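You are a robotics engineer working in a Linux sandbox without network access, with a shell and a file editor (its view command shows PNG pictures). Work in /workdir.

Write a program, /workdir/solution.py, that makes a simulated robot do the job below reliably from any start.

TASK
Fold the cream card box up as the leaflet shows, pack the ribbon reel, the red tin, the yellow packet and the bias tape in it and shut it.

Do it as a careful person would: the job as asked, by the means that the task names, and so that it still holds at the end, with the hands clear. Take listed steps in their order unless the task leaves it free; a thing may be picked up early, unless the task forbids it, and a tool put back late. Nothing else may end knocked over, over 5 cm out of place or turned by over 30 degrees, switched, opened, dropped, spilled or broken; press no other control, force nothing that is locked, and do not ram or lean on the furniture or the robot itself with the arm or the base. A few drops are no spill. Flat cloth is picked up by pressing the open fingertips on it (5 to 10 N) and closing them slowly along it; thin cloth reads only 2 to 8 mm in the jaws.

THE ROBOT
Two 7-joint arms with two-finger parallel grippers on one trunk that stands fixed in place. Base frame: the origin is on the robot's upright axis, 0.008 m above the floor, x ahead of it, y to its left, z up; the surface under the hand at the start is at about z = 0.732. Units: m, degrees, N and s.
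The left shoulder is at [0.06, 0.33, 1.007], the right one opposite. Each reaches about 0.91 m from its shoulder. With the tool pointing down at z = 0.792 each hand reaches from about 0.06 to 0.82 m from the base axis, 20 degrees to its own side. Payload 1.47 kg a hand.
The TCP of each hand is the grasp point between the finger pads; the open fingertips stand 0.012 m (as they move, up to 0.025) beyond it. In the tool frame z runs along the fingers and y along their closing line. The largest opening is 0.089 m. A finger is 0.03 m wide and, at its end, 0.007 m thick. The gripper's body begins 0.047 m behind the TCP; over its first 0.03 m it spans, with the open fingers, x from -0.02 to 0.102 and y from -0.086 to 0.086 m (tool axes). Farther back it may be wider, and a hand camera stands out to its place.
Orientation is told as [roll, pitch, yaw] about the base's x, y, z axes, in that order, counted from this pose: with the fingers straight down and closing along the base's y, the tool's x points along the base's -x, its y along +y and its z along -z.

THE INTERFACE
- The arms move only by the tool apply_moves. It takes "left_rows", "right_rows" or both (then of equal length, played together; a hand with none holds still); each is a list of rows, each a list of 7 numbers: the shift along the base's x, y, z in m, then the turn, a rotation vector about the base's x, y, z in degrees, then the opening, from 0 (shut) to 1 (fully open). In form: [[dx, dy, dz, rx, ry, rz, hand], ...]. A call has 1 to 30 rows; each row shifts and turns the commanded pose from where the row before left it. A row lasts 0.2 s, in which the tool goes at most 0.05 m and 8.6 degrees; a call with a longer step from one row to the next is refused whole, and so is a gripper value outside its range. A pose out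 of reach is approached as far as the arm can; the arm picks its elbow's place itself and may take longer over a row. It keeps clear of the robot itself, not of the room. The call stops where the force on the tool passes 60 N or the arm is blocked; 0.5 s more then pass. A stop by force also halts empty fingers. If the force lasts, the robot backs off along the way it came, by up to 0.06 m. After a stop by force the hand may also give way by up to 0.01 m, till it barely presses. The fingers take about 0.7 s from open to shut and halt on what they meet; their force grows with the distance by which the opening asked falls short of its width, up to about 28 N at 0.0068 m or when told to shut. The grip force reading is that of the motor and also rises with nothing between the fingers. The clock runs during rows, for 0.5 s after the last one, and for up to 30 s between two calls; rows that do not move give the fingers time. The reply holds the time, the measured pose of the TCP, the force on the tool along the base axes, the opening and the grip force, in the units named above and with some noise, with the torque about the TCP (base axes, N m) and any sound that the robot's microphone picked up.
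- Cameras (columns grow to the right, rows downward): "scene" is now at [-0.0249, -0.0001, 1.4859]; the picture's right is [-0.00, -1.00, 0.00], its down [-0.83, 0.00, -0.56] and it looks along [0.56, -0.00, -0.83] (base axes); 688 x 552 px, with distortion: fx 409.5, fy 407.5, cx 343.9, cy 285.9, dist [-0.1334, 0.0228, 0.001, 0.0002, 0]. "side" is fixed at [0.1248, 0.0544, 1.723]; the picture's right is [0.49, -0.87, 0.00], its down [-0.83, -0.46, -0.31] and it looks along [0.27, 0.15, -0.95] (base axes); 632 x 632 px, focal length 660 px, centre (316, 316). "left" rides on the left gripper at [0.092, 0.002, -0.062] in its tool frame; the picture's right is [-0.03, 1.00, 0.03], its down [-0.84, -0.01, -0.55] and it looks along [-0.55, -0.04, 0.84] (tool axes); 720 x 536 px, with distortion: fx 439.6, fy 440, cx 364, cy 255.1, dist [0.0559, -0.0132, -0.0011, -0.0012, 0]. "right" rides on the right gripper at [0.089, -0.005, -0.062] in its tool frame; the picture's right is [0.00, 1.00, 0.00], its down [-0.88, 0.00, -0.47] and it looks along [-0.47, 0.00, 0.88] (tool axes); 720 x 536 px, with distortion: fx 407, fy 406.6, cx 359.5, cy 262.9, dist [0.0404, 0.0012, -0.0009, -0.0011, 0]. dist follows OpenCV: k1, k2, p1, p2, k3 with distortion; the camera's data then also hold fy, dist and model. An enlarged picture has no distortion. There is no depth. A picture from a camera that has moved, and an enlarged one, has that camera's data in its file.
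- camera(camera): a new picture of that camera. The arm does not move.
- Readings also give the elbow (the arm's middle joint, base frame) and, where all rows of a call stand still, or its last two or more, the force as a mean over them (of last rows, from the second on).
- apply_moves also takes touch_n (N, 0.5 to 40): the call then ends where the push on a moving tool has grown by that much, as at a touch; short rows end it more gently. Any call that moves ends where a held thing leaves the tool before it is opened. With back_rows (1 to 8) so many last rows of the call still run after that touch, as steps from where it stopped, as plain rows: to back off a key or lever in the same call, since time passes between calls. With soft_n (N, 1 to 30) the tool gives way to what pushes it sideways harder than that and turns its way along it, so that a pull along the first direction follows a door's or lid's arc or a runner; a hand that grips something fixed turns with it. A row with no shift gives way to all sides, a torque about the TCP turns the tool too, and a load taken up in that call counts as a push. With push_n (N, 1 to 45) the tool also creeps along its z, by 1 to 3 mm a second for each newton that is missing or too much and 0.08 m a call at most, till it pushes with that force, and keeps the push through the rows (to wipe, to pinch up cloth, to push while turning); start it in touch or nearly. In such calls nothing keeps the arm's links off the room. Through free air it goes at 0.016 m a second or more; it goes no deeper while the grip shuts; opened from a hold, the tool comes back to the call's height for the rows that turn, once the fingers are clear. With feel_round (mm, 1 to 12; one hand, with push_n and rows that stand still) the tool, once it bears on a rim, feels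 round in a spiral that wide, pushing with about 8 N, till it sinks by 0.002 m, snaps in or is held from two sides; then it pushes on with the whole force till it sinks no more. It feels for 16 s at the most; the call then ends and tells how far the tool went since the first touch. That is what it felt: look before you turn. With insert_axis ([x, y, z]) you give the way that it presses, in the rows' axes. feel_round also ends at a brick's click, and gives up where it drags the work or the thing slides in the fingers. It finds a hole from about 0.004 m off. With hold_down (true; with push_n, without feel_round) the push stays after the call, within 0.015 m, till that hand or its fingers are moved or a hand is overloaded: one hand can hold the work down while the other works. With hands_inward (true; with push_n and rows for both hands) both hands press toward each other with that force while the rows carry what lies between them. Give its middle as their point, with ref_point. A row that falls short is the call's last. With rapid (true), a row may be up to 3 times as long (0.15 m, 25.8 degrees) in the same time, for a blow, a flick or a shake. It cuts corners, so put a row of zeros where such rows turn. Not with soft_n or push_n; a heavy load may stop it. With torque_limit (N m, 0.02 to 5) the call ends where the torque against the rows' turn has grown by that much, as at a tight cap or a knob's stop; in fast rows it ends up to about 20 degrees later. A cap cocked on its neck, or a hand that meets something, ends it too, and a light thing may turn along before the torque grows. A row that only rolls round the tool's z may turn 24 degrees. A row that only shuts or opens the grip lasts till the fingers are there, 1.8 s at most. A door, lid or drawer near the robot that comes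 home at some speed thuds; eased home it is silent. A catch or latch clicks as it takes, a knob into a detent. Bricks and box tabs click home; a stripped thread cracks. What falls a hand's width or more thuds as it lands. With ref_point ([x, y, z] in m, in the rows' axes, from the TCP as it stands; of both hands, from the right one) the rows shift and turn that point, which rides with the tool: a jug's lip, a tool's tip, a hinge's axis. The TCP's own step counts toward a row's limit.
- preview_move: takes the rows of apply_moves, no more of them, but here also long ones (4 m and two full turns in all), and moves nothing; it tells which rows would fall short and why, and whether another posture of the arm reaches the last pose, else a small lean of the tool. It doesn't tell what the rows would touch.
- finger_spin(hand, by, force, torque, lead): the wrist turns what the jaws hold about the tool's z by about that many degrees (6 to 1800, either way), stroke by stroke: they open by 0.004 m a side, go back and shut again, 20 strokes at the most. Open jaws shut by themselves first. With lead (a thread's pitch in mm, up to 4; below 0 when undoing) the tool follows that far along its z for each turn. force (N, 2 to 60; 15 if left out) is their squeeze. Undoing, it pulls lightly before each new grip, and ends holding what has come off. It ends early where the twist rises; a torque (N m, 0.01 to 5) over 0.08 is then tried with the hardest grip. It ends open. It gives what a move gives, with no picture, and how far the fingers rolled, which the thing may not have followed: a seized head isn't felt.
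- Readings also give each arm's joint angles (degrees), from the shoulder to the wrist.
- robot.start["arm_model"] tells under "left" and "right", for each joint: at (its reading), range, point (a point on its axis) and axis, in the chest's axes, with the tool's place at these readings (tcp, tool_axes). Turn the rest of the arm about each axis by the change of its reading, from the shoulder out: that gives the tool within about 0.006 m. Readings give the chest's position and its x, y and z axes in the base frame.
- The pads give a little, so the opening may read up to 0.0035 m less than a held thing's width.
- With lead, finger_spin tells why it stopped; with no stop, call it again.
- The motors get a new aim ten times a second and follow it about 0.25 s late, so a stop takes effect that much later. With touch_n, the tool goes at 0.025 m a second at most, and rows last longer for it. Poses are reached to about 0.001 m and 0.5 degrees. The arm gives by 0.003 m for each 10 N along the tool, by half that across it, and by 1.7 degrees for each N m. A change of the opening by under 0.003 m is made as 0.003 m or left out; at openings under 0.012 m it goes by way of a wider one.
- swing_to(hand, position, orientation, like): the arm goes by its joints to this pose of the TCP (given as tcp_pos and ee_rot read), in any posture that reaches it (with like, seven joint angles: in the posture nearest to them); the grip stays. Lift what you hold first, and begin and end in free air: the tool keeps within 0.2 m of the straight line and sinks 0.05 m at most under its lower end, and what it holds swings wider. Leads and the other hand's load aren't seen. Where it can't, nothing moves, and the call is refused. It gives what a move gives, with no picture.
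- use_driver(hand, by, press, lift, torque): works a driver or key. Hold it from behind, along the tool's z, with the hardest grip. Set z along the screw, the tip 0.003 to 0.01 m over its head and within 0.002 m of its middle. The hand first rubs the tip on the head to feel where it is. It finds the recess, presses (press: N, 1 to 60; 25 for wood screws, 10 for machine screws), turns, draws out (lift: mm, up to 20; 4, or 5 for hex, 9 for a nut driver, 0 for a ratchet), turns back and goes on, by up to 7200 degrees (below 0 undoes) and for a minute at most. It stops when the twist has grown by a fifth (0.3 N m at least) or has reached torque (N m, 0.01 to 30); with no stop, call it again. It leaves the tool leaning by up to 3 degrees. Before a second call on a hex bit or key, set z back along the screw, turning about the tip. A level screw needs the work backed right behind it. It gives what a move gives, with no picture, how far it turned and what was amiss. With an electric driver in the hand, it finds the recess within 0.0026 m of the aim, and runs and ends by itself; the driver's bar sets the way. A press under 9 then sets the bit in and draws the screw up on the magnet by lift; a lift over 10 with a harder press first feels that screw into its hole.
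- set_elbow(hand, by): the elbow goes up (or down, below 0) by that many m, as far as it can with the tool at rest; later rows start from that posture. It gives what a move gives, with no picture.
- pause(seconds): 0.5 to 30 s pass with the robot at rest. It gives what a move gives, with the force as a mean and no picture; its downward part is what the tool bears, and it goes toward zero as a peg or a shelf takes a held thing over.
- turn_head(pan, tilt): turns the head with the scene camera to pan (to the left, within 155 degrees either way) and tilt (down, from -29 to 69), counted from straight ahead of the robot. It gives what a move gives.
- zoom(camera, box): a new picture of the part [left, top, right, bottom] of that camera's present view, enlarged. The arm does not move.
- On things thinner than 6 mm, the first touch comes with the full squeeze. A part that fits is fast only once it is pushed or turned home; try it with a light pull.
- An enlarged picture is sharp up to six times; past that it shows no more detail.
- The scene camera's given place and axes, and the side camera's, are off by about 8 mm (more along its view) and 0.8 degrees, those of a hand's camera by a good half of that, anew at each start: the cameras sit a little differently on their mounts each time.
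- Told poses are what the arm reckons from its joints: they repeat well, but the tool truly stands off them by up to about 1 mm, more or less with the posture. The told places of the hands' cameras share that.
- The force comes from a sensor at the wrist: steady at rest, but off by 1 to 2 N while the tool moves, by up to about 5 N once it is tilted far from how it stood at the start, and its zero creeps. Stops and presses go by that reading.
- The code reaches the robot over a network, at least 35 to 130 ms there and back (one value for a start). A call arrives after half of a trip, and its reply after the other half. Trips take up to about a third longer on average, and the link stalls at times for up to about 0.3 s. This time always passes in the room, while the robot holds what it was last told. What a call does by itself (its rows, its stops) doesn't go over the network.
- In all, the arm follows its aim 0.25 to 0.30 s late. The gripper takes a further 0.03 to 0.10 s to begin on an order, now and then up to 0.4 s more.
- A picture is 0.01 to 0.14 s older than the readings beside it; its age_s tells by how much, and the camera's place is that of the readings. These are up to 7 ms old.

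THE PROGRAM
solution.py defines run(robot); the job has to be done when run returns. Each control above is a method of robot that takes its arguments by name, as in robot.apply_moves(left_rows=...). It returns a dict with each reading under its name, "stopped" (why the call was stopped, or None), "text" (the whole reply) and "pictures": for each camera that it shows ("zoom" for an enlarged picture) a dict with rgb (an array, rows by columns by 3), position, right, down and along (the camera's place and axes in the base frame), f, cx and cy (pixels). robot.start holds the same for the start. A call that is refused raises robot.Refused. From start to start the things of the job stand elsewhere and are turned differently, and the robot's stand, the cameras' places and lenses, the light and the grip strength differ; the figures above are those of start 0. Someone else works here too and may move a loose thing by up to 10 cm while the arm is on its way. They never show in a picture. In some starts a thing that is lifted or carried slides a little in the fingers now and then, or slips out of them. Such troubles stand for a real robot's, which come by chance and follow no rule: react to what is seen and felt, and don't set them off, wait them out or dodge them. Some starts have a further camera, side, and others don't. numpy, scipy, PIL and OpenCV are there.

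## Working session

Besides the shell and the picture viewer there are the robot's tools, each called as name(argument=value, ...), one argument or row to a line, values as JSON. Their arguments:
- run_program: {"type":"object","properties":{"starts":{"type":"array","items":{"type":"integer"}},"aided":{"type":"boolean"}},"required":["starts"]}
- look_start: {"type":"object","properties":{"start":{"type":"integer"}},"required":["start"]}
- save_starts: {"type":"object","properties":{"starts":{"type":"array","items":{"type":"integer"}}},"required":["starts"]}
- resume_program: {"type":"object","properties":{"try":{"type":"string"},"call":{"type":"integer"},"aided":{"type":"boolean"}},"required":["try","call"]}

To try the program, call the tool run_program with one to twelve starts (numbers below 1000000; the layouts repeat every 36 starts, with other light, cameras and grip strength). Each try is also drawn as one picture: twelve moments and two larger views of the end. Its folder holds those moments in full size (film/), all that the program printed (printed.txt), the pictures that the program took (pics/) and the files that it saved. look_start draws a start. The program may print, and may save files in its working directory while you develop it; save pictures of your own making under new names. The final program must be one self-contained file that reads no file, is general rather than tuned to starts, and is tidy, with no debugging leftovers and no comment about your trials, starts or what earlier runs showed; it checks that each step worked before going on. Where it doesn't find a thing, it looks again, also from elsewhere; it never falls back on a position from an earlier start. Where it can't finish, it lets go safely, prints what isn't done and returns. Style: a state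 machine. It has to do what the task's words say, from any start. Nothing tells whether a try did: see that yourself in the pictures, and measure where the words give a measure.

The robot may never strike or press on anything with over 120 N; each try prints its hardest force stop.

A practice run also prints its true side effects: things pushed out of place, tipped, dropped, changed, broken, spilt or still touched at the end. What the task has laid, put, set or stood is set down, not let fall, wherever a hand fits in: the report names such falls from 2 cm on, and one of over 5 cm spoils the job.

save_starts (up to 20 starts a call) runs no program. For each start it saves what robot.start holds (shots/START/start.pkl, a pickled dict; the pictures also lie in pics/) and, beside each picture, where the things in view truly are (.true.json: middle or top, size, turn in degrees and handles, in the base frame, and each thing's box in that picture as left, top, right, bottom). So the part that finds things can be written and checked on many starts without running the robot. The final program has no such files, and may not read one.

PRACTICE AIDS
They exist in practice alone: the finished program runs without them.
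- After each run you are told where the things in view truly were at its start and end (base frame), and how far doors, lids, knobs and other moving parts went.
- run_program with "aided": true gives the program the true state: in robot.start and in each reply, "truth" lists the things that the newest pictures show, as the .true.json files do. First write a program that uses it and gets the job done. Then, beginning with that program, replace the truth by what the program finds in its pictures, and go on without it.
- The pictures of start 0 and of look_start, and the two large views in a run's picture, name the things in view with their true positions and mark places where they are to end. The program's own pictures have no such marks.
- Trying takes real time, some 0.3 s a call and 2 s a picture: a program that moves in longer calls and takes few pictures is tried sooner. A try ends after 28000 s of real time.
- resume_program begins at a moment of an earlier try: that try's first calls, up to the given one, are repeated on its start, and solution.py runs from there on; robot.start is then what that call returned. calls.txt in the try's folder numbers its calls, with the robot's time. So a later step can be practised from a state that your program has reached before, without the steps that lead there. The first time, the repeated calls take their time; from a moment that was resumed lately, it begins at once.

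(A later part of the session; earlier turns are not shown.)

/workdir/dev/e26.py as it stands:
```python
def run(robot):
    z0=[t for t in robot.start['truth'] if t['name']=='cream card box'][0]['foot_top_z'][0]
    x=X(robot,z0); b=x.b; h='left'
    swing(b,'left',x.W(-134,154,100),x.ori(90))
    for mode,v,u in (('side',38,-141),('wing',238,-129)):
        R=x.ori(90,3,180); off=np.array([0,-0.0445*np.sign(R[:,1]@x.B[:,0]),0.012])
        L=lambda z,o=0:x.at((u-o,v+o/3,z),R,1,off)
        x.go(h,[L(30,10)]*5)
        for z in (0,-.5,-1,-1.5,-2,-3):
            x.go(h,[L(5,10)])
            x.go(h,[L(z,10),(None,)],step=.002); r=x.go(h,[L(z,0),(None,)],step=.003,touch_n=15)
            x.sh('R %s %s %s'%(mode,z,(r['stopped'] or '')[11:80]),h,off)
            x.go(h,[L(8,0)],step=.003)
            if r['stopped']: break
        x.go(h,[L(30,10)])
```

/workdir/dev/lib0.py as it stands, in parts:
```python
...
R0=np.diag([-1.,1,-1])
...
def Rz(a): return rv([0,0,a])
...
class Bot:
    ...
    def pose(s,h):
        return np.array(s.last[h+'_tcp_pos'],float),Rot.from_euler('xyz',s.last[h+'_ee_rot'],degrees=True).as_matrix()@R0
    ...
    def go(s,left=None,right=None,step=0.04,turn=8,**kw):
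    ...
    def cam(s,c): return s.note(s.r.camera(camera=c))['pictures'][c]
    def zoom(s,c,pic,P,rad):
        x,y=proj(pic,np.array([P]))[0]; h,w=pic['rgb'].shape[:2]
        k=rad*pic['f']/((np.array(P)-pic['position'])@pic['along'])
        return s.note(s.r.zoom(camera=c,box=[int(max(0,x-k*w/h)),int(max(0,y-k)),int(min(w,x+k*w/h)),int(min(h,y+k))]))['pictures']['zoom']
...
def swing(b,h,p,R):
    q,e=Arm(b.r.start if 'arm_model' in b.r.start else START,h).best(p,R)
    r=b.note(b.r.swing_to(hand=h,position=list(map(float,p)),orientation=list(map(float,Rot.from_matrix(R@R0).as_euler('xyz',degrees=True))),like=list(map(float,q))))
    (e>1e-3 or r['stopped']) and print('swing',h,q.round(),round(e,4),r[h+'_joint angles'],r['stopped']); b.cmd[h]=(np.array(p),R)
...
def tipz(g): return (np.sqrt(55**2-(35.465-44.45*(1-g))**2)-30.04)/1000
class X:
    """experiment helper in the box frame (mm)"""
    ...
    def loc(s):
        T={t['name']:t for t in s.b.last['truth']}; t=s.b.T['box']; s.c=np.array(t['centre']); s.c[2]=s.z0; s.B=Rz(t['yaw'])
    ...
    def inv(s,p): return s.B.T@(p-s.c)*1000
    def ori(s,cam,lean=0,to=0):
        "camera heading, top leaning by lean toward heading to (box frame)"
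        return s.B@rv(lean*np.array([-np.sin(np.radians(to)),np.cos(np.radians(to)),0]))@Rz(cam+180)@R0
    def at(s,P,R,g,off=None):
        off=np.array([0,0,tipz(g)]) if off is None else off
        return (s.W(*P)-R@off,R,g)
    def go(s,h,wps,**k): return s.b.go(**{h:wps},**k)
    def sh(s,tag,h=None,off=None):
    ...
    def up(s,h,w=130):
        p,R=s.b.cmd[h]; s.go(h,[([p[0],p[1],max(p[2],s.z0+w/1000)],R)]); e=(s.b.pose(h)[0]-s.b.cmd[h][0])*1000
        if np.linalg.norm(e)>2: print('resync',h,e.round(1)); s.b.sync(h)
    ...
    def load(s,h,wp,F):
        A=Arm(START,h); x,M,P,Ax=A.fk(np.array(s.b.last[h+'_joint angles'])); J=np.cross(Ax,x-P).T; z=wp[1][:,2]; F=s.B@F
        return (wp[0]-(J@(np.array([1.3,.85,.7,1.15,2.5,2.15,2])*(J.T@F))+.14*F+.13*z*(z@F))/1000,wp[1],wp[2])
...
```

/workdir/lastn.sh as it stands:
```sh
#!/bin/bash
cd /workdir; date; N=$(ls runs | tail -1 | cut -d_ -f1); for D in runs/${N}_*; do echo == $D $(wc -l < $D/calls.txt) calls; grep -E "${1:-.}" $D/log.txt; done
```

run_program(
  starts=[12],
  aided=true,
)

```text
start 12: the program ran to its end; ended at 33 s after 21 calls; force stops 0; side effects: none; picture: runs/051_start12/film.png
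truly, at the start (base frame, m): cream card box middle [0.416, 0.115, 0.733], turned -1.0 degrees; ribbon reel middle [0.551, -0.164, 0.741], turned -68.0 degrees; cream card box inside top [0.416, 0.117, 0.734], turned -1.0 degrees; red tin middle [0.431, -0.237, 0.74], turned -45.0 degrees; yellow packet middle [0.578, -0.232, 0.74], turned -11.0 degrees; bias tape middle [0.377, -0.128, 0.74], turned 127.0 degrees; cream card box left side middle [0.303, 0.118, 0.733], turned to -0.0 degrees (shut 90.0, open 0.0); cream card box front wall middle [0.414, 0.007, 0.733], turned to -0.0 degrees (shut 90.0, open 0.0); cream card box left front ear middle [0.301, 0.01, 0.733], turned to -0.0 degrees (shut 90.0, open 0.0); cream card box wall top middle [0.413, -0.023, 0.733], turned to -0.0 degrees (shut 90.0, open 0.0); cream card box back wall middle [0.418, 0.224, 0.733], turned to -0.0 degrees (shut 90.0, open 0.0); cream card box left back ear middle [0.305, 0.225, 0.733], turned to 0.0 degrees (shut 90.0, open 0.0); cream card box right side middle [0.529, 0.113, 0.733], turned to -0.0 degrees (shut 90.0, open 0.0); cream card box inner wall middle [0.413, -0.052, 0.733], turned to -0.0 degrees (shut 90.0, open 0.0); cream card box right front ear middle [0.527, 0.006, 0.733], turned to -0.0 degrees (shut 90.0, open 0.0); cream card box right back ear middle [0.531, 0.221, 0.733], turned to 0.0 degrees (shut 90.0, open 0.0)
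truly, at the end (base frame, m): cream card box middle [0.416, 0.115, 0.733], turned -1.0 degrees; ribbon reel middle [0.551, -0.164, 0.741], turned -68.0 degrees; cream card box inside top [0.416, 0.117, 0.734], turned -1.0 degrees; red tin middle [0.431, -0.237, 0.74], turned -45.0 degrees; yellow packet middle [0.578, -0.232, 0.74], turned -11.0 degrees; bias tape middle [0.377, -0.128, 0.74], turned 127.0 degrees; cream card box left lid wing middle [0.318, 0.332, 0.733], turned to 0.0 degrees (shut 90.0, open 0.0); cream card box lid middle [0.42, 0.327, 0.733], turned to 0.0 degrees (shut 90.0, open 0.0); cream card box lid flap middle [0.422, 0.425, 0.733], turned to 0.0 degrees (shut 90.0, open 0.0); cream card box left back ear middle [0.305, 0.225, 0.733], turned to 0.0 degrees (shut 90.0, open 0.0); cream card box back wall middle [0.418, 0.224, 0.733], turned to -0.0 degrees (shut 90.0, open 0.0); cream card box right lid wing middle [0.523, 0.328, 0.733], turned to 0.0 degrees (shut 90.0, open 0.0); cream card box left side middle [0.303, 0.118, 0.733], turned to -0.0 degrees (shut 90.0, open 0.0); cream card box right back ear middle [0.531, 0.221, 0.733], turned to 0.0 degrees (shut 90.0, open 0.0); cream card box right side middle [0.529, 0.113, 0.733], turned to -0.0 degrees (shut 90.0, open 0.0); cream card box left front ear middle [0.301, 0.01, 0.733], turned to -0.0 degrees (shut 90.0, open 0.0)
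truly, parts that move: cream card box left side turns from 90 (shut) to 0 (open) degrees: -0 at the start, -0 to -0 on the way, -0 at the end; cream card box front wall turns from 90 (shut) to 0 (open) degrees: -0 at the start, -0 to -0 on the way, -0 at the end; cream card box left front ear turns from 90 (shut) to 0 (open) degrees: -0 at the start, -0 to -0 on the way, -0 at the end; cream card box wall top turns from 90 (shut) to 0 (open) degrees: -0 at the start, -0 to -0 on the way, -0 at the end; cream card box back wall turns from 90 (shut) to 0 (open) degrees: -0 at the start, -0 to -0 on the way, -0 at the end; cream card box left back ear turns from 90 (shut) to 0 (open) degrees: 0 at the start, 0 to 0 on the way, 0 at the end; cream card box right side turns from 90 (shut) to 0 (open) degrees: -0 at the start, -0 to -0 on the way, -0 at the end; cream card box inner wall turns from 90 (shut) to 0 (open) degrees: -0 at the start, -0 to -0 on the way, -0 at the end
```

```bash
cd /workdir && ./lastn.sh '^R' | cut -c1-170
```

```text
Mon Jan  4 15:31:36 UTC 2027
== runs/051_start12 21 calls
R side 0 [-141.7 37.7 0.3] F[-2.91 0.45 4.4 ] box [0. 0. 2.] -1 0
R side -0.5 [-141.7 37.6 0.3] F[-4.04 2.23 8.8 ]
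R side -1 row 3 (left hand): the force on the tool changed by as much as was as [-148.3 39.7 0.5] F[ 0.51 -0.39 1.4 ]
R wing 0 row 4 (left hand): the force on the tool changed by as much as was as [-134.4 241. -0. ] F[-0.39 -0.51 3.6 ]
```

```bash
cd /workdir && sed -i 's/touch_n=15/touch_n=30/' dev/e26.py && cat dev/lib0.py dev/e26.py > solution.py
```

```text
(no output)
```

run_program(
  starts=[12],
  aided=true,
)

```text
start 12: the program ran to its end; ended at 77 s after 53 calls; force stops 0; side effects: none; picture: runs/052_start12/film.png
truly, at the start (base frame, m): cream card box middle [0.416, 0.115, 0.733], turned -1.0 degrees; ribbon reel middle [0.551, -0.164, 0.741], turned -68.0 degrees; cream card box inside top [0.416, 0.117, 0.734], turned -1.0 degrees; red tin middle [0.431, -0.237, 0.74], turned -45.0 degrees; yellow packet middle [0.578, -0.232, 0.74], turned -11.0 degrees; bias tape middle [0.377, -0.128, 0.74], turned 127.0 degrees; cream card box left side middle [0.303, 0.118, 0.733], turned to -0.0 degrees (shut 90.0, open 0.0); cream card box front wall middle [0.414, 0.007, 0.733], turned to -0.0 degrees (shut 90.0, open 0.0); cream card box left front ear middle [0.301, 0.01, 0.733], turned to -0.0 degrees (shut 90.0, open 0.0); cream card box wall top middle [0.413, -0.023, 0.733], turned to -0.0 degrees (shut 90.0, open 0.0); cream card box back wall middle [0.418, 0.224, 0.733], turned to -0.0 degrees (shut 90.0, open 0.0); cream card box left back ear middle [0.305, 0.225, 0.733], turned to 0.0 degrees (shut 90.0, open 0.0); cream card box right side middle [0.529, 0.113, 0.733], turned to -0.0 degrees (shut 90.0, open 0.0); cream card box inner wall middle [0.413, -0.052, 0.733], turned to -0.0 degrees (shut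 90.0, open 0.0); cream card box right front ear middle [0.527, 0.006, 0.733], turned to -0.0 degrees (shut 90.0, open 0.0); cream card box right back ear middle [0.531, 0.221, 0.733], turned to 0.0 degrees (shut 90.0, open 0.0)
truly, at the end (base frame, m): cream card box middle [0.421, 0.111, 0.733], turned -1.0 degrees; ribbon reel middle [0.551, -0.164, 0.741], turned -68.0 degrees; cream card box inside top [0.421, 0.113, 0.734], turned -1.0 degrees; red tin middle [0.431, -0.237, 0.74], turned -45.0 degrees; yellow packet middle [0.578, -0.232, 0.74], turned -11.0 degrees; bias tape middle [0.377, -0.128, 0.74], turned 127.0 degrees; cream card box left lid wing middle [0.322, 0.327, 0.733], turned to 0.0 degrees (shut 90.0, open 0.0); cream card box lid middle [0.424, 0.322, 0.733], turned to 0.0 degrees (shut 90.0, open 0.0); cream card box lid flap middle [0.425, 0.421, 0.733], turned to 0.0 degrees (shut 90.0, open 0.0); cream card box left back ear middle [0.31, 0.22, 0.733], turned to 0.0 degrees (shut 90.0, open 0.0); cream card box back wall middle [0.423, 0.219, 0.733], turned to -0.0 degrees (shut 90.0, open 0.0); cream card box right lid wing middle [0.526, 0.324, 0.733], turned to 0.0 degrees (shut 90.0, open 0.0); cream card box left side middle [0.308, 0.112, 0.733], turned to 0.0 degrees (shut 90.0, open 0.0); cream card box right back ear middle [0.536, 0.217, 0.733], turned to 0.0 degrees (shut 90.0, open 0.0); cream card box right side middle [0.534, 0.11, 0.733], turned to 0.0 degrees (shut 90.0, open 0.0); cream card box left front ear middle [0.307, 0.005, 0.733], turned to 0.0 degrees (shut 90.0, open 0.0)
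truly, parts that move: cream card box left side turns from 90 (shut) to 0 (open) degrees: -0 at the start, -0 to -0 on the way, 0 at the end; cream card box front wall turns from 90 (shut) to 0 (open) degrees: -0 at the start, -0 to -0 on the way, 0 at the end; cream card box left front ear turns from 90 (shut) to 0 (open) degrees: -0 at the start, -0 to -0 on the way, 0 at the end; cream card box wall top turns from 90 (shut) to 0 (open) degrees: -0 at the start, -0 to -0 on the way, -0 at the end; cream card box back wall turns from 90 (shut) to 0 (open) degrees: -0 at the start, -0 to -0 on the way, -0 at the end; cream card box left back ear turns from 90 (shut) to 0 (open) degrees: 0 at the start, 0 to 0 on the way, 0 at the end; cream card box right side turns from 90 (shut) to 0 (open) degrees: -0 at the start, -0 to -0 on the way, 0 at the end; cream card box inner wall turns from 90 (shut) to 0 (open) degrees: -0 at the start, -0 to -0 on the way, -0 at the end
```

```bash
cd /workdir && ./lastn.sh '^R' | cut -c1-170
```

```text
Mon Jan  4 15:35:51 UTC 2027
== runs/052_start12 53 calls
R side 0 [-141.7 37.7 0.3] F[-2.91 0.45 4.4 ] box [0. 0. 2.] -1 0
R side -0.5 [-140.9 37.2 0.4] F[-1.91 0.37 3.3 ]
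R side -1 [-141.7 37. 0.4] F[-4.51 0.42 8.7 ]
R side -1.5 [-142.7 37.3 0.5] F[-6.73 1.58 11.9 ] box [1. 0. 2.] -1 0
R side -2 [-144.3 37.7 0.4] F[-8.77 3.75 16.6 ] box [ 2. -1. 2.] -1 0
R side -3 [-145.2 37.9 0.2] F[-10.82 6.81 21.7 ] box [ 5. -4. 2.] -1 0
R wing 0 [-127.8 237.6 0.8] F[-0.2 -0. 0.4]
R wing -0.5 [-128.3 236.8 0.7] F[-1.3 0.08 3.5 ]
R wing -1 [-127.9 237.6 0.5] F[-1.33 1.58 3.8 ]
R wing -1.5 [-128.2 237.4 0.6] F[-1.43 1.48 4.2 ]
R wing -2 [-128.6 237.9 0.7] F[-4.14 2.33 8.3 ]
R wing -3 [-128.4 237.1 0.4] F[-3.85 2.63 8.6 ]
```

```bash
cd /workdir
cat > dev/e27.py <<'E'
def run(robot):
    z0=[t for t in robot.start['truth'] if t['name']=='cream card box'][0]['foot_top_z'][0]
    x=X(robot,z0); b=x.b
    swing(b,'left',x.W(-120,120,200),x.ori(0)); swing(b,'right',x.W(-83,-170,200),x.ori(0)); b.cam('scene'); x.loc()
    G={'left':(-123,138.1,1),'right':(-83,-192.2,-1)}
    off=lambda h:np.array([0,-.0445*G[h][2],.012])
    def T(h,z,o,F=0):
        u,v,s=G[h]; return x.load(h,x.at((u,v+s*o,z),x.ori(0,3,90*s),1,off(h)),np.array([0,s*F,0]))
    b.go(**{h:[T(h,30,4),T(h,15,4),T(h,6,4)] for h in G},step=0.03)
    Z={}
    for h in G:
        x.go(h,[T(h,-2,4)],step=.002,touch_n=2); p,R=b.pose(h); Z[h]=x.inv(p+R@off(h))[2]
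    print('su',Z)
    b.go(**{h:[T(h,Z[h]-.4,o,F) for o,F in((2,0),(0,0),(-.5,5),(-.5,5))]+[T(h,Z[h]+2,-.5,5)]*3 for h in G}); [x.sh('moved0',h,off(h)) for h in G]
    for du,dv,da in((-20,-20,-8),(20,20,8),(20,-20,8),(-20,20,-8)):
        W={h:[] for h in G}
        for i in range(6):
            x.c=x.W(du/6,dv/6,0); x.B=x.B@Rz(da/6)
            for h in G: W[h].append(T(h,Z[h]+2,-.5,5))
        b.go(**{h:W[h]+[(None,)]*2 for h in G}); x.sh('moved','left',off('left'))
    b.go(**{h:[T(h,Z[h]+1,3),T(h,10,4),T(h,100,4)] for h in G}); x.sh('moved end')
E
cat dev/lib0.py dev/e27.py > solution.py
```

```text
(no output)
```

run_program(
  starts=[22,28,12,5],
  aided=true,
)

```text
start 22: the program ran to its end; ended at 27 s after 12 calls; force stops 0; side effects: none; picture: runs/053_start22/film.png
truly, at the start (base frame, m): cream card box middle [0.445, 0.124, 0.734], turned -7.0 degrees; ribbon reel middle [0.332, -0.173, 0.742], turned -69.0 degrees; cream card box inside top [0.445, 0.126, 0.736], turned -7.0 degrees; red tin middle [0.593, -0.119, 0.741], turned 35.0 degrees; yellow packet middle [0.392, -0.145, 0.741], turned -53.0 degrees; bias tape middle [0.491, -0.148, 0.741], turned -74.0 degrees; cream card box back wall middle [0.457, 0.231, 0.734], turned to -0.0 degrees (shut 90.0, open 0.0); cream card box left side middle [0.332, 0.137, 0.734], turned to -0.0 degrees (shut 90.0, open 0.0); cream card box left back ear middle [0.345, 0.244, 0.734], turned to 0.0 degrees (shut 90.0, open 0.0); cream card box right side middle [0.557, 0.111, 0.734], turned to -0.0 degrees (shut 90.0, open 0.0); cream card box front wall middle [0.432, 0.016, 0.734], turned to -0.0 degrees (shut 90.0, open 0.0); cream card box right back ear middle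 [0.569, 0.218, 0.734], turned to 0.0 degrees (shut 90.0, open 0.0); cream card box wall top middle [0.429, -0.013, 0.734], turned to -0.0 degrees (shut 90.0, open 0.0); cream card box left front ear middle [0.32, 0.03, 0.734], turned to -0.0 degrees (shut 90.0, open 0.0); cream card box lid middle [0.469, 0.334, 0.734], turned to 0.0 degrees (shut 90.0, open 0.0); cream card box right front ear middle [0.545, 0.004, 0.734], turned to -0.0 degrees (shut 90.0, open 0.0)
truly, at the end (base frame, m): cream card box middle [0.446, 0.125, 0.734], turned -6.0 degrees; ribbon reel middle [0.332, -0.173, 0.742], turned -69.0 degrees; cream card box inside top [0.446, 0.126, 0.736], turned -6.0 degrees; red tin middle [0.593, -0.119, 0.741], turned 35.0 degrees; yellow packet middle [0.392, -0.145, 0.741], turned -53.0 degrees; bias tape middle [0.491, -0.148, 0.741], turned -74.0 degrees; cream card box left back ear middle [0.345, 0.243, 0.735], turned to 1.3 degrees (shut 90.0, open 0.0); cream card box left front ear middle [0.323, 0.029, 0.734], turned to 0.0 degrees (shut 90.0, open 0.0); cream card box inner wall middle [0.429, -0.042, 0.735], turned to 0.3 degrees (shut 90.0, open 0.0); cream card box wall top middle [0.432, -0.013, 0.735], turned to 0.4 degrees (shut 90.0, open 0.0); cream card box front wall middle [0.435, 0.017, 0.734], turned to 0.6 degrees (shut 90.0, open 0.0); cream card box left side middle [0.334, 0.136, 0.734], turned to 0.0 degrees (shut 90.0, open 0.0); cream card box left lid wing middle [0.366, 0.349, 0.734], turned to 0.0 degrees (shut 90.0, open 0.0); cream card box back wall middle [0.457, 0.233, 0.734], turned to -0.0 degrees (shut 90.0, open 0.0); cream card box lid middle [0.468, 0.335, 0.734], turned to 0.0 degrees (shut 90.0, open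 0.0); cream card box right front ear middle [0.548, 0.006, 0.734], turned to 0.0 degrees (shut 90.0, open 0.0)
truly, parts that move: cream card box back wall turns from 90 (shut) to 0 (open) degrees: -0 at the start, -0 to -0 on the way, -0 at the end; cream card box left side turns from 90 (shut) to 0 (open) degrees: -0 at the start, -0 to -0 on the way, 0 at the end; cream card box left back ear turns from 90 (shut) to 0 (open) degrees: 0 at the start, 0 to 2 on the way, 1.3 at the end; cream card box right side turns from 90 (shut) to 0 (open) degrees: -0 at the start, -0 to -0 on the way, -0 at the end; cream card box front wall turns from 90 (shut) to 0 (open) degrees: -0 at the start, -0 to 0.9 on the way, 0.6 at the end; cream card box right back ear turns from 90 (shut) to 0 (open) degrees: 0 at the start, 0 to 0 on the way, 0 at the end; cream card box wall top turns from 90 (shut) to 0 (open) degrees: -0 at the start, -0 to 0.5 on the way, 0.4 at the end; cream card box left front ear turns from 90 (shut) to 0 (open) degrees: -0 at the start, -0 to -0 on the way, 0 at the end

start 28: the program ran to its end; ended at 26 s after 12 calls; force stops 0; side effects: none; picture: runs/053_start28/film.png
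truly, at the start (base frame, m): cream card box middle [0.602, 0.214, 0.739], turned -11.0 degrees; ribbon reel middle [0.366, -0.017, 0.748], turned -81.0 degrees; cream card box inside top [0.602, 0.216, 0.74], turned -11.0 degrees; red tin middle [0.468, -0.032, 0.746], turned -63.0 degrees; yellow packet middle [0.649, -0.203, 0.746], turned -12.0 degrees; bias tape middle [0.519, -0.153, 0.747], turned -174.0 degrees; cream card box left front ear middle [0.47, 0.13, 0.739], turned to -0.0 degrees (shut 90.0, open 0.0); cream card box left side middle [0.491, 0.236, 0.739], turned to -0.0 degrees (shut 90.0, open 0.0); cream card box front wall middle [0.581, 0.108, 0.739], turned to -0.0 degrees (shut 90.0, open 0.0); cream card box wall top middle [0.576, 0.079, 0.739], turned to -0.0 degrees (shut 90.0, open 0.0); cream card box inner wall middle [0.57, 0.05, 0.739], turned to -0.0 degrees (shut 90.0, open 0.0); cream card box left back ear middle [0.511, 0.341, 0.739], turned to 0.0 degrees (shut 90.0, open 0.0); cream card box back wall middle [0.622, 0.321, 0.739], turned to -0.0 degrees (shut 90.0, open 0.0); cream card box right front ear middle [0.692, 0.087, 0.739], turned to -0.0 degrees (shut 90.0, open 0.0); cream card box right side middle [0.713, 0.193, 0.739], turned to -0.0 degrees (shut 90.0, open 0.0); cream card box left lid wing middle [0.542, 0.445, 0.739], turned to 0.0 degrees (shut 90.0, open 0.0)
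truly, at the end (base frame, m): cream card box middle [0.601, 0.214, 0.739], turned -11.0 degrees; ribbon reel middle [0.366, -0.017, 0.748], turned -81.0 degrees; cream card box inside top [0.601, 0.215, 0.741], turned -11.0 degrees; red tin middle [0.468, -0.032, 0.746], turned -63.0 degrees; yellow packet middle [0.649, -0.203, 0.746], turned -12.0 degrees; bias tape middle [0.519, -0.153, 0.747], turned -174.0 degrees; cream card box left back ear middle [0.51, 0.341, 0.74], turned to 1.3 degrees (shut 90.0, open 0.0); cream card box left front ear middle [0.47, 0.13, 0.739], turned to 0.0 degrees (shut 90.0, open 0.0); cream card box inner wall middle [0.569, 0.049, 0.74], turned to 0.2 degrees (shut 90.0, open 0.0); cream card box wall top middle [0.575, 0.078, 0.74], turned to 0.4 degrees (shut 90.0, open 0.0); cream card box front wall middle [0.58, 0.107, 0.739], turned to 0.7 degrees (shut 90.0, open 0.0); cream card box left side middle [0.49, 0.235, 0.739], turned to 0.0 degrees (shut 90.0, open 0.0); cream card box left lid wing middle [0.541, 0.444, 0.739], turned to 0.0 degrees (shut 90.0, open 0.0); cream card box back wall middle [0.622, 0.32, 0.739], turned to -0.0 degrees (shut 90.0, open 0.0); cream card box lid middle [0.641, 0.421, 0.739], turned to 0.0 degrees (shut 90.0, open 0.0); cream card box right front ear middle [0.692, 0.087, 0.739], turned to 0.0 degrees (shut 90.0, open 0.0)
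truly, parts that move: cream card box left front ear turns from 90 (shut) to 0 (open) degrees: -0 at the start, -0 to -0 on the way, 0 at the end; cream card box left side turns from 90 (shut) to 0 (open) degrees: -0 at the start, -0 to -0 on the way, 0 at the end; cream card box front wall turns from 90 (shut) to 0 (open) degrees: -0 at the start, -0 to 0.9 on the way, 0.7 at the end; cream card box wall top turns from 90 (shut) to 0 (open) degrees: -0 at the start, -0 to 0.4 on the way, 0.4 at the end; cream card box inner wall turns from 90 (shut) to 0 (open) degrees: -0 at the start, -0 to 0.2 on the way, 0.2 at the end; cream card box left back ear turns from 90 (shut) to 0 (open) degrees: 0 at the start, 0 to 2.7 on the way, 1.3 at the end; cream card box back wall turns from 90 (shut) to 0 (open) degrees: -0 at the start, -0 to -0 on the way, -0 at the end; cream card box right front ear turns from 90 (shut) to 0 (open) degrees: -0 at the start, -0 to -0 on the way, 0 at the end

start 12: the program ran to its end; ended at 27 s after 12 calls; force stops 0; side effects: none; picture: runs/053_start12/film.png
truly, at the start (base frame, m): cream card box middle [0.416, 0.115, 0.733], turned -1.0 degrees; ribbon reel middle [0.551, -0.164, 0.741], turned -68.0 degrees; cream card box inside top [0.416, 0.117, 0.734], turned -1.0 degrees; red tin middle [0.431, -0.237, 0.74], turned -45.0 degrees; yellow packet middle [0.578, -0.232, 0.74], turned -11.0 degrees; bias tape middle [0.377, -0.128, 0.74], turned 127.0 degrees; cream card box left side middle [0.303, 0.118, 0.733], turned to -0.0 degrees (shut 90.0, open 0.0); cream card box front wall middle [0.414, 0.007, 0.733], turned to -0.0 degrees (shut 90.0, open 0.0); cream card box left front ear middle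 [0.301, 0.01, 0.733], turned to -0.0 degrees (shut 90.0, open 0.0); cream card box wall top middle [0.413, -0.023, 0.733], turned to -0.0 degrees (shut 90.0, open 0.0); cream card box back wall middle [0.418, 0.224, 0.733], turned to -0.0 degrees (shut 90.0, open 0.0); cream card box left back ear middle [0.305, 0.225, 0.733], turned to 0.0 degrees (shut 90.0, open 0.0); cream card box right side middle [0.529, 0.113, 0.733], turned to -0.0 degrees (shut 90.0, open 0.0); cream card box inner wall middle [0.413, -0.052, 0.733], turned to -0.0 degrees (shut 90.0, open 0.0); cream card box right front ear middle [0.527, 0.006, 0.733], turned to -0.0 degrees (shut 90.0, open 0.0); cream card box right back ear middle [0.531, 0.221, 0.733], turned to 0.0 degrees (shut 90.0, open 0.0)
truly, at the end (base frame, m): cream card box middle [0.417, 0.114, 0.733], turned -1.0 degrees; ribbon reel middle [0.551, -0.164, 0.741], turned -68.0 degrees; cream card box inside top [0.418, 0.116, 0.734], turned -1.0 degrees; red tin middle [0.431, -0.237, 0.74], turned -45.0 degrees; yellow packet middle [0.578, -0.232, 0.74], turned -11.0 degrees; bias tape middle [0.392, -0.156, 0.74], turned 126.0 degrees; cream card box left back ear middle [0.307, 0.224, 0.733], turned to 1.3 degrees (shut 90.0, open 0.0); cream card box left front ear middle [0.302, 0.009, 0.733], turned to 0.0 degrees (shut 90.0, open 0.0); cream card box inner wall middle [0.414, -0.053, 0.734], turned to 0.5 degrees (shut 90.0, open 0.0); cream card box wall top middle [0.415, -0.024, 0.733], turned to 0.5 degrees (shut 90.0, open 0.0); cream card box front wall middle [0.415, 0.006, 0.733], turned to 0.4 degrees (shut 90.0, open 0.0); cream card box left side middle [0.304, 0.117, 0.733], turned to -0.0 degrees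 (shut 90.0, open 0.0); cream card box left lid wing middle [0.319, 0.331, 0.733], turned to 0.0 degrees (shut 90.0, open 0.0); cream card box back wall middle [0.42, 0.223, 0.733], turned to -0.0 degrees (shut 90.0, open 0.0); cream card box lid middle [0.422, 0.326, 0.733], turned to 0.0 degrees (shut 90.0, open 0.0); cream card box right front ear middle [0.528, 0.005, 0.733], turned to 0.0 degrees (shut 90.0, open 0.0)
truly, parts that move: cream card box left side turns from 90 (shut) to 0 (open) degrees: -0 at the start, -0 to 0.1 on the way, -0 at the end; cream card box front wall turns from 90 (shut) to 0 (open) degrees: -0 at the start, -0 to 0.9 on the way, 0.4 at the end; cream card box left front ear turns from 90 (shut) to 0 (open) degrees: -0 at the start, -0 to -0 on the way, 0 at the end; cream card box wall top turns from 90 (shut) to 0 (open) degrees: -0 at the start, -0 to 0.8 on the way, 0.5 at the end; cream card box back wall turns from 90 (shut) to 0 (open) degrees: -0 at the start, -0 to -0 on the way, -0 at the end; cream card box left back ear turns from 90 (shut) to 0 (open) degrees: 0 at the start, 0 to 2.1 on the way, 1.3 at the end; cream card box right side turns from 90 (shut) to 0 (open) degrees: -0 at the start, -0 to -0 on the way, -0 at the end; cream card box inner wall turns from 90 (shut) to 0 (open) degrees: -0 at the start, -0 to 0.7 on the way, 0.5 at the end

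start 5: the program ran to its end; ended at 26 s after 12 calls; force stops 0; side effects: none; picture: runs/053_start5/film.png
truly, at the start (base frame, m): cream card box middle [0.464, 0.263, 0.748], turned -12.0 degrees; ribbon reel middle [0.316, -0.017, 0.757], turned 151.0 degrees; cream card box inside top [0.464, 0.264, 0.75], turned -12.0 degrees; red tin middle [0.324, -0.182, 0.755], turned 160.0 degrees; yellow packet middle [0.594, -0.064, 0.755], turned -143.0 degrees; bias tape middle [0.481, -0.071, 0.756], turned 122.0 degrees; cream card box left side middle [0.353, 0.287, 0.748], turned to -0.0 degrees (shut 90.0, open 0.0); cream card box left front ear middle [0.331, 0.182, 0.748], turned to -0.0 degrees (shut 90.0, open 0.0); cream card box front wall middle [0.441, 0.157, 0.748], turned to -0.0 degrees (shut 90.0, open 0.0); cream card box wall top middle [0.435, 0.128, 0.748], turned to -0.0 degrees (shut 90.0, open 0.0); cream card box inner wall middle [0.428, 0.099, 0.748], turned to -0.0 degrees (shut 90.0, open 0.0); cream card box left back ear middle [0.376, 0.392, 0.748], turned to 0.0 degrees (shut 90.0, open 0.0); cream card box back wall middle [0.487, 0.369, 0.748], turned to -0.0 degrees (shut 90.0, open 0.0); cream card box right side middle [0.574, 0.239, 0.748], turned to -0.0 degrees (shut 90.0, open 0.0); cream card box right front ear middle [0.552, 0.134, 0.748], turned to -0.0 degrees (shut 90.0, open 0.0); cream card box right back ear middle [0.597, 0.344, 0.748], turned to 0.0 degrees (shut 90.0, open 0.0)
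truly, at the end (base frame, m): cream card box middle [0.463, 0.262, 0.748], turned -12.0 degrees; ribbon reel middle [0.316, -0.017, 0.757], turned 151.0 degrees; cream card box inside top [0.463, 0.264, 0.75], turned -12.0 degrees; red tin middle [0.324, -0.182, 0.755], turned 160.0 degrees; yellow packet middle [0.594, -0.064, 0.755], turned -143.0 degrees; bias tape middle [0.481, -0.071, 0.756], turned 122.0 degrees; cream card box left back ear middle [0.375, 0.391, 0.749], turned to 1.1 degrees (shut 90.0, open 0.0); cream card box left front ear middle [0.33, 0.18, 0.748], turned to 0.0 degrees (shut 90.0, open 0.0); cream card box inner wall middle [0.429, 0.098, 0.749], turned to 0.2 degrees (shut 90.0, open 0.0); cream card box wall top middle [0.435, 0.127, 0.749], turned to 0.4 degrees (shut 90.0, open 0.0); cream card box front wall middle [0.441, 0.156, 0.748], turned to 0.6 degrees (shut 90.0, open 0.0); cream card box left side middle [0.352, 0.286, 0.748], turned to 0.1 degrees (shut 90.0, open 0.0); cream card box left lid wing middle [0.407, 0.494, 0.748], turned to 0.0 degrees (shut 90.0, open 0.0); cream card box back wall middle [0.485, 0.368, 0.748], turned to -0.0 degrees (shut 90.0, open 0.0); cream card box lid middle [0.506, 0.469, 0.748], turned to 0.0 degrees (shut 90.0, open 0.0); cream card box right front ear middle [0.552, 0.134, 0.748], turned to 0.0 degrees (shut 90.0, open 0.0)
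truly, parts that move: cream card box left side turns from 90 (shut) to 0 (open) degrees: -0 at the start, -0 to 0.3 on the way, 0.1 at the end; cream card box left front ear turns from 90 (shut) to 0 (open) degrees: -0 at the start, -0 to -0 on the way, 0 at the end; cream card box front wall turns from 90 (shut) to 0 (open) degrees: -0 at the start, -0 to 0.9 on the way, 0.6 at the end; cream card box wall top turns from 90 (shut) to 0 (open) degrees: -0 at the start, -0 to 0.4 on the way, 0.4 at the end; cream card box inner wall turns from 90 (shut) to 0 (open) degrees: -0 at the start, -0 to 0.3 on the way, 0.2 at the end; cream card box left back ear turns from 90 (shut) to 0 (open) degrees: 0 at the start, 0 to 2.4 on the way, 1.1 at the end; cream card box back wall turns from 90 (shut) to 0 (open) degrees: -0 at the start, -0 to -0 on the way, -0 at the end; cream card box right side turns from 90 (shut) to 0 (open) degrees: -0 at the start, -0 to -0 on the way, -0 at the end
```

```bash
cd /workdir && ./lastn.sh 'su|moved|TEXT' | cut -c1-130
```

```text
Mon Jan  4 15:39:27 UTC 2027
== runs/053_start12 12 calls
su {'left': np.float64(0.7405115959979724), 'right': np.float64(0.6640035630660623)}
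moved0 [-123.7 137.7 2.8] F[-0.77 5.1 0.1 ] EBl=2 F=1 box [0. 0. 2.] -1 0
moved0 [ -82.5 -192.1 2.8] F[ 0.49 -5.41 -0.12]
moved [-123.9 137.4 2.2] F[-1. 4.92 0.09] EBl=1 box [0. 0. 2.] -9 0
moved [-123.4 138.1 2.5] F[-0.78 5.35 0.08] box [1. 1. 2.] -1 0
moved [-123.8 138.5 1.6] F[-0.57 4.91 0. ] T=1 I=1 box [1. 2. 2.] 7 0
moved [-123. 137.4 2.5] F[-0.92 5.62 0.05] F=0 box [1. 0. 2.] -1 0
moved end
== runs/053_start22 12 calls
su {'left': np.float64(0.16400356306600636), 'right': np.float64(-0.05946683787338979)}
moved0 [-123. 137. 2.] F[-0.29 3.3 0.07] EBl=2 F=1 box [-0. 1. 1.] -7 0
moved0 [ -83. -191.5 1.8] F[ 0.17 -3.5 -0.42]
moved [-123.2 137.3 2.2] F[-0.5 4.22 0.28] box [2. 3. 1.] -14 0
moved [-123.1 137. 2.1] F[-0.37 2.98 -0.04] box [0. 2. 1.] -6 0
moved [-123.2 136.9 1.8] F[-0.36 3.88 0.05] box [1. 2. 1.] 2 0
moved [-123. 136.6 2.1] F[-0.15 3.84 0.08] box [1. 2. 1.] -6 0
moved end
== runs/053_start28 12 calls
su {'left': np.float64(0.6405331621266442), 'right': np.float64(1.1640035630660075)}
moved0 [-123.9 137.3 3.4] F[-0.73 4.79 0.12] EBl=2 F=1 box [0. 0. 2.] -11 0
moved0 [ -82.6 -192.2 3.2] F[ 0.59 -4.94 -0.06]
moved [-123.9 137.4 3.7] F[-0.89 5.25 0.15] box [-1. 0. 2.] -19 0
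moved [-123.8 137.6 2.7] F[-0.65 4.32 0.1 ] EBl=2 box [-0. 0. 2.] -11 0
moved [-124. 137.6 2.4] F[-0.81 5.06 0.22] box [-1. 1. 2.] -3 0
moved [-123.7 137.4 3.6] F[-0.59 4.33 0.16] EBl=2 box [-1. 1. 2.] -11 0
moved end EBl=1
== runs/053_start5 12 calls
su {'left': np.float64(-0.012504469865892707), 'right': np.float64(0.24059786044683393)}
moved0 [-123.9 137.1 1.6] F[-0.37 4.74 -0.34] EBl=1 F=1 box [-1. -0. 1.] -12 0
moved0 [ -83.1 -192.4 2.2] F[ 0.62 -4.87 -0.02]
moved [-123.4 137.6 2.8] F[-0.62 5.18 -0.24] EBl=2 box [-0. -0. 1.] -20 0
moved [-124.2 137.1 1.6] F[-0.55 4.55 -0.43] box [-1. -1. 1.] -12 0
moved [-124.1 137.6 2. ] F[-0.33 4.09 -0.5 ] box [-1. 0. 1.] -4 0
moved [-124.1 137.3 2.3] F[-0.57 4.51 -0.01] box [-1. -0. 1.] -12 0
moved end EBl=1
```

```bash
cd /workdir
cat > dev/e28.py <<'E'
def run(robot):
    z0=[t for t in robot.start['truth'] if t['name']=='cream card box'][0]['foot_top_z'][0]
    x=X(robot,z0); b=x.b; D={}
    swing(b,'left',np.array([.28,.47,1.02]),Rz(270)@R0); swing(b,'right',np.array([.28,-.47,1.02]),Rz(90)@R0)
    D['scene']=b.cam('scene'); x.loc(); D['truth']=b.last['truth']
    D['zoom']=b.zoom('scene',D['scene'],x.W(0,0,0),0.33)
    def near(h,p,r=.62):
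        s=np.array([.06,.33 if h=='left' else -.33,p[2]]); d=p-s; return s+d*min(1,r/np.linalg.norm(d))
    pl=near('left',x.W(-30,130,230)); pr=near('right',x.W(-30,-130,230))
    x.go('left',[(pl,x.ori(90))]); D['l1']=b.cam('left'); D['l1p']=b.pose('left')
    x.go('left',[(pl,x.ori(10)),(pl,x.ori(-70))]); D['l2']=b.cam('left'); D['l2p']=b.pose('left')
    x.go('left',[(pl,x.ori(10),0),x.at((0,60,60),x.ori(90),0)]); x.go('left',[x.at((0,60,15),x.ori(90),0)],step=.02)
    x.go('left',[x.at((0,60,-5),x.ori(90),0)],step=.003,touch_n=3); D['touch']=b.pose('left')[0][2]-tipz(0)-.003
    x.up('left',200); x.go('left',[(np.array([.28,.47,1.02]),Rz(270)@R0)])
    x.go('right',[(pr,Rz(110)@R0)]); D['r1']=b.cam('right'); D['r1p']=b.pose('right')
    for n in ('ribbon reel','red tin','yellow packet','bias tape'):
        p=np.array(b.T[n]['centre']); p[2]=z0+.10
        x.go('right',[(near('right',p,.66),Rz(110)@R0)]); D[n]=b.cam('right'); D[n+'p']=b.pose('right'); D[n+'t']=b.T[n]
    pickle.dump(D,open('D.pkl','wb')); print('z0',z0,D['touch'])
E
cat dev/lib0.py dev/e28.py > solution.py
```

```text
(no output)
```

run_program(
  starts=[9,12,17,13,21,27,33,4,10,16],
  aided=true,
)

```text
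start 9: the program ran to its end; ended at 42 s after 23 calls; force stops 0; side effects: none; picture: runs/054_start9/film.png
truly, at the start (base frame, m): cream card box middle [0.403, 0.151, 0.738], turned 9.0 degrees; ribbon reel middle [0.43, -0.174, 0.747], turned -75.0 degrees; cream card box inside top [0.403, 0.153, 0.74], turned 9.0 degrees; red tin middle [0.583, -0.06, 0.747], turned -113.0 degrees; yellow packet middle [0.489, -0.13, 0.746], turned -64.0 degrees; bias tape middle [0.669, -0.028, 0.746], turned 67.0 degrees; cream card box right side middle [0.515, 0.168, 0.738], turned to -0.0 degrees (shut 90.0, open 0.0); cream card box front wall middle [0.419, 0.044, 0.738], turned to -0.0 degrees (shut 90.0, open 0.0); cream card box back wall middle [0.387, 0.258, 0.738], turned to -0.0 degrees (shut 90.0, open 0.0); cream card box right front ear middle [0.531, 0.062, 0.738], turned to -0.0 degrees (shut 90.0, open 0.0); cream card box right back ear middle [0.499, 0.275, 0.738], turned to 0.0 degrees (shut 90.0, open 0.0); cream card box wall top middle [0.424, 0.015, 0.738], turned to -0.0 degrees (shut 90.0, open 0.0); cream card box left side middle [0.291, 0.134, 0.738], turned to -0.0 degrees (shut 90.0, open 0.0); cream card box inner wall middle [0.428, -0.014, 0.738], turned to -0.0 degrees (shut 90.0, open 0.0); cream card box left front ear middle [0.308, 0.028, 0.738], turned to -0.0 degrees (shut 90.0, open 0.0); cream card box left back ear middle [0.275, 0.241, 0.738], turned to 0.0 degrees (shut 90.0, open 0.0)
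truly, at the end (base frame, m): cream card box middle [0.404, 0.151, 0.739], turned 9.0 degrees; ribbon reel middle [0.43, -0.174, 0.747], turned -75.0 degrees; cream card box inside top [0.404, 0.153, 0.74], turned 9.0 degrees; red tin middle [0.583, -0.06, 0.747], turned -113.0 degrees; yellow packet middle [0.489, -0.13, 0.746], turned -64.0 degrees; bias tape middle [0.669, -0.028, 0.746], turned 67.0 degrees; cream card box right front ear middle [0.532, 0.062, 0.739], turned to 0.0 degrees (shut 90.0, open 0.0); cream card box inner wall middle [0.429, -0.015, 0.739], turned to -0.0 degrees (shut 90.0, open 0.0); cream card box wall top middle [0.425, 0.014, 0.739], turned to -0.0 degrees (shut 90.0, open 0.0); cream card box front wall middle [0.42, 0.044, 0.739], turned to 0.0 degrees (shut 90.0, open 0.0); cream card box right side middle [0.516, 0.168, 0.739], turned to 0.0 degrees (shut 90.0, open 0.0); cream card box lid flap middle [0.357, 0.457, 0.738], turned to 0.0 degrees (shut 90.0, open 0.0); cream card box left lid wing middle [0.27, 0.348, 0.739], turned to 0.0 degrees (shut 90.0, open 0.0); cream card box lid middle [0.372, 0.36, 0.738], turned to 0.0 degrees (shut 90.0, open 0.0); cream card box right lid wing middle [0.473, 0.379, 0.738], turned to 0.0 degrees (shut 90.0, open 0.0); leaflet middle [0.788, 0.294, 0.87], turned -87.0 degrees
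truly, parts that move: cream card box right side turns from 90 (shut) to 0 (open) degrees: -0 at the start, -0 to -0 on the way, 0 at the end; cream card box front wall turns from 90 (shut) to 0 (open) degrees: -0 at the start, -0 to -0 on the way, 0 at the end; cream card box back wall turns from 90 (shut) to 0 (open) degrees: -0 at the start, -0 to -0 on the way, -0 at the end; cream card box right front ear turns from 90 (shut) to 0 (open) degrees: -0 at the start, -0 to -0 on the way, 0 at the end; cream card box right back ear turns from 90 (shut) to 0 (open) degrees: 0 at the start, 0 to 0 on the way, 0 at the end; cream card box wall top turns from 90 (shut) to 0 (open) degrees: -0 at the start, -0 to -0 on the way, -0 at the end; cream card box left side turns from 90 (shut) to 0 (open) degrees: -0 at the start, -0 to -0 on the way, 0 at the end; cream card box inner wall turns from 90 (shut) to 0 (open) degrees: -0 at the start, -0 to -0 on the way, -0 at the end

start 12: the program ran to its end; ended at 41 s after 23 calls; force stops 0; side effects: none; picture: runs/054_start12/film.png
truly, at the start (base frame, m): cream card box middle [0.416, 0.115, 0.733], turned -1.0 degrees; ribbon reel middle [0.551, -0.164, 0.741], turned -68.0 degrees; cream card box inside top [0.416, 0.117, 0.734], turned -1.0 degrees; red tin middle [0.431, -0.237, 0.74], turned -45.0 degrees; yellow packet middle [0.578, -0.232, 0.74], turned -11.0 degrees; bias tape middle [0.377, -0.128, 0.74], turned 127.0 degrees; cream card box left side middle [0.303, 0.118, 0.733], turned to -0.0 degrees (shut 90.0, open 0.0); cream card box front wall middle [0.414, 0.007, 0.733], turned to -0.0 degrees (shut 90.0, open 0.0); cream card box left front ear middle [0.301,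 0.01, 0.733], turned to -0.0 degrees (shut 90.0, open 0.0); cream card box wall top middle [0.413, -0.023, 0.733], turned to -0.0 degrees (shut 90.0, open 0.0); cream card box back wall middle [0.418, 0.224, 0.733], turned to -0.0 degrees (shut 90.0, open 0.0); cream card box left back ear middle [0.305, 0.225, 0.733], turned to 0.0 degrees (shut 90.0, open 0.0); cream card box right side middle [0.529, 0.113, 0.733], turned to -0.0 degrees (shut 90.0, open 0.0); cream card box inner wall middle [0.413, -0.052, 0.733], turned to -0.0 degrees (shut 90.0, open 0.0); cream card box right front ear middle [0.527, 0.006, 0.733], turned to -0.0 degrees (shut 90.0, open 0.0); cream card box right back ear middle [0.531, 0.221, 0.733], turned to 0.0 degrees (shut 90.0, open 0.0)
truly, at the end (base frame, m): cream card box middle [0.417, 0.115, 0.733], turned -1.0 degrees; ribbon reel middle [0.551, -0.164, 0.741], turned -68.0 degrees; cream card box inside top [0.417, 0.117, 0.734], turned -1.0 degrees; red tin middle [0.431, -0.237, 0.74], turned -45.0 degrees; yellow packet middle [0.578, -0.232, 0.74], turned -11.0 degrees; bias tape middle [0.377, -0.128, 0.74], turned 127.0 degrees; cream card box inner wall middle [0.413, -0.052, 0.733], turned to -0.0 degrees (shut 90.0, open 0.0); cream card box wall top middle [0.414, -0.023, 0.733], turned to -0.0 degrees (shut 90.0, open 0.0); cream card box front wall middle [0.414, 0.007, 0.733], turned to 0.0 degrees (shut 90.0, open 0.0); cream card box left front ear middle [0.301, 0.01, 0.733], turned to 0.0 degrees (shut 90.0, open 0.0); cream card box right front ear middle [0.527, 0.005, 0.733], turned to 0.0 degrees (shut 90.0, open 0.0); cream card box left side middle [0.303, 0.117, 0.733], turned to 0.0 degrees (shut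 90.0, open 0.0); cream card box right side middle [0.53, 0.113, 0.733], turned to 0.0 degrees (shut 90.0, open 0.0); cream card box left lid wing middle [0.318, 0.332, 0.733], turned to 0.0 degrees (shut 90.0, open 0.0); cream card box lid flap middle [0.423, 0.425, 0.733], turned to 0.0 degrees (shut 90.0, open 0.0); cream card box lid middle [0.421, 0.326, 0.733], turned to 0.0 degrees (shut 90.0, open 0.0)
truly, parts that move: cream card box left side turns from 90 (shut) to 0 (open) degrees: -0 at the start, -0 to -0 on the way, 0 at the end; cream card box front wall turns from 90 (shut) to 0 (open) degrees: -0 at the start, -0 to -0 on the way, 0 at the end; cream card box left front ear turns from 90 (shut) to 0 (open) degrees: -0 at the start, -0 to -0 on the way, 0 at the end; cream card box wall top turns from 90 (shut) to 0 (open) degrees: -0 at the start, -0 to -0 on the way, -0 at the end; cream card box back wall turns from 90 (shut) to 0 (open) degrees: -0 at the start, -0 to -0 on the way, -0 at the end; cream card box left back ear turns from 90 (shut) to 0 (open) degrees: 0 at the start, 0 to 0 on the way, 0 at the end; cream card box right side turns from 90 (shut) to 0 (open) degrees: -0 at the start, -0 to -0 on the way, 0 at the end; cream card box inner wall turns from 90 (shut) to 0 (open) degrees: -0 at the start, -0 to -0 on the way, -0 at the end

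start 17: the program ran to its end; ended at 43 s after 23 calls; force stops 0; side effects: none; picture: runs/054_start17/film.png
truly, at the start (base frame, m): cream card box middle [0.554, 0.186, 0.734], turned -35.0 degrees; ribbon reel middle [0.333, -0.005, 0.742], turned -14.0 degrees; cream card box inside top [0.555, 0.188, 0.735], turned -35.0 degrees; red tin middle [0.5, -0.202, 0.742], turned -4.0 degrees; yellow packet middle [0.421, -0.118, 0.74], turned 154.0 degrees; bias tape middle [0.569, -0.137, 0.741], turned -57.0 degrees; cream card box left front ear middle [0.4, 0.163, 0.734], turned to -0.0 degrees (shut 90.0, open 0.0); cream card box left side middle [0.461, 0.251, 0.734], turned to -0.0 degrees (shut 90.0, open 0.0); cream card box front wall middle [0.492, 0.098, 0.734], turned to -0.0 degrees (shut 90.0, open 0.0); cream card box wall top middle [0.475, 0.073, 0.734], turned to -0.0 degrees (shut 90.0, open 0.0); cream card box inner wall middle [0.458, 0.049, 0.734], turned to -0.0 degrees (shut 90.0, open 0.0); cream card box left back ear middle [0.523, 0.339, 0.734], turned to 0.0 degrees (shut 90.0, open 0.0); cream card box back wall middle [0.616, 0.275, 0.734], turned to -0.0 degrees (shut 90.0, open 0.0); cream card box right front ear middle [0.585, 0.033, 0.734], turned to -0.0 degrees (shut 90.0, open 0.0); cream card box right side middle [0.647, 0.121, 0.734], turned to -0.0 degrees (shut 90.0, open 0.0); cream card box left lid wing middle [0.593, 0.421, 0.734], turned to 0.0 degrees (shut 90.0, open 0.0)
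truly, at the end (base frame, m): cream card box middle [0.554, 0.186, 0.734], turned -35.0 degrees; ribbon reel middle [0.333, -0.005, 0.742], turned -14.0 degrees; cream card box inside top [0.555, 0.188, 0.735], turned -35.0 degrees; red tin middle [0.5, -0.202, 0.742], turned -4.0 degrees; yellow packet middle [0.421, -0.118, 0.74], turned 154.0 degrees; bias tape middle [0.569, -0.137, 0.741], turned -57.0 degrees; cream card box right front ear middle [0.585, 0.033, 0.734], turned to -0.0 degrees (shut 90.0, open 0.0); cream card box inner wall middle [0.458, 0.049, 0.734], turned to 0.0 degrees (shut 90.0, open 0.0); cream card box wall top middle [0.475, 0.073, 0.734], turned to 0.0 degrees (shut 90.0, open 0.0); cream card box front wall middle [0.492, 0.098, 0.734], turned to -0.0 degrees (shut 90.0, open 0.0); cream card box right side middle [0.647, 0.121, 0.734], turned to 0.0 degrees (shut 90.0, open 0.0); leaflet middle [0.895, -0.018, 0.865], turned -113.0 degrees; cream card box left front ear middle [0.4, 0.163, 0.734], turned to -0.0 degrees (shut 90.0, open 0.0); cream card box right back ear middle [0.708, 0.21, 0.734], turned to 0.0 degrees (shut 90.0, open 0.0); cream card box left back ear middle [0.523, 0.339, 0.734], turned to 0.0 degrees (shut 90.0, open 0.0); cream card box left side middle [0.461, 0.251, 0.734], turned to 0.0 degrees (shut 90.0, open 0.0)
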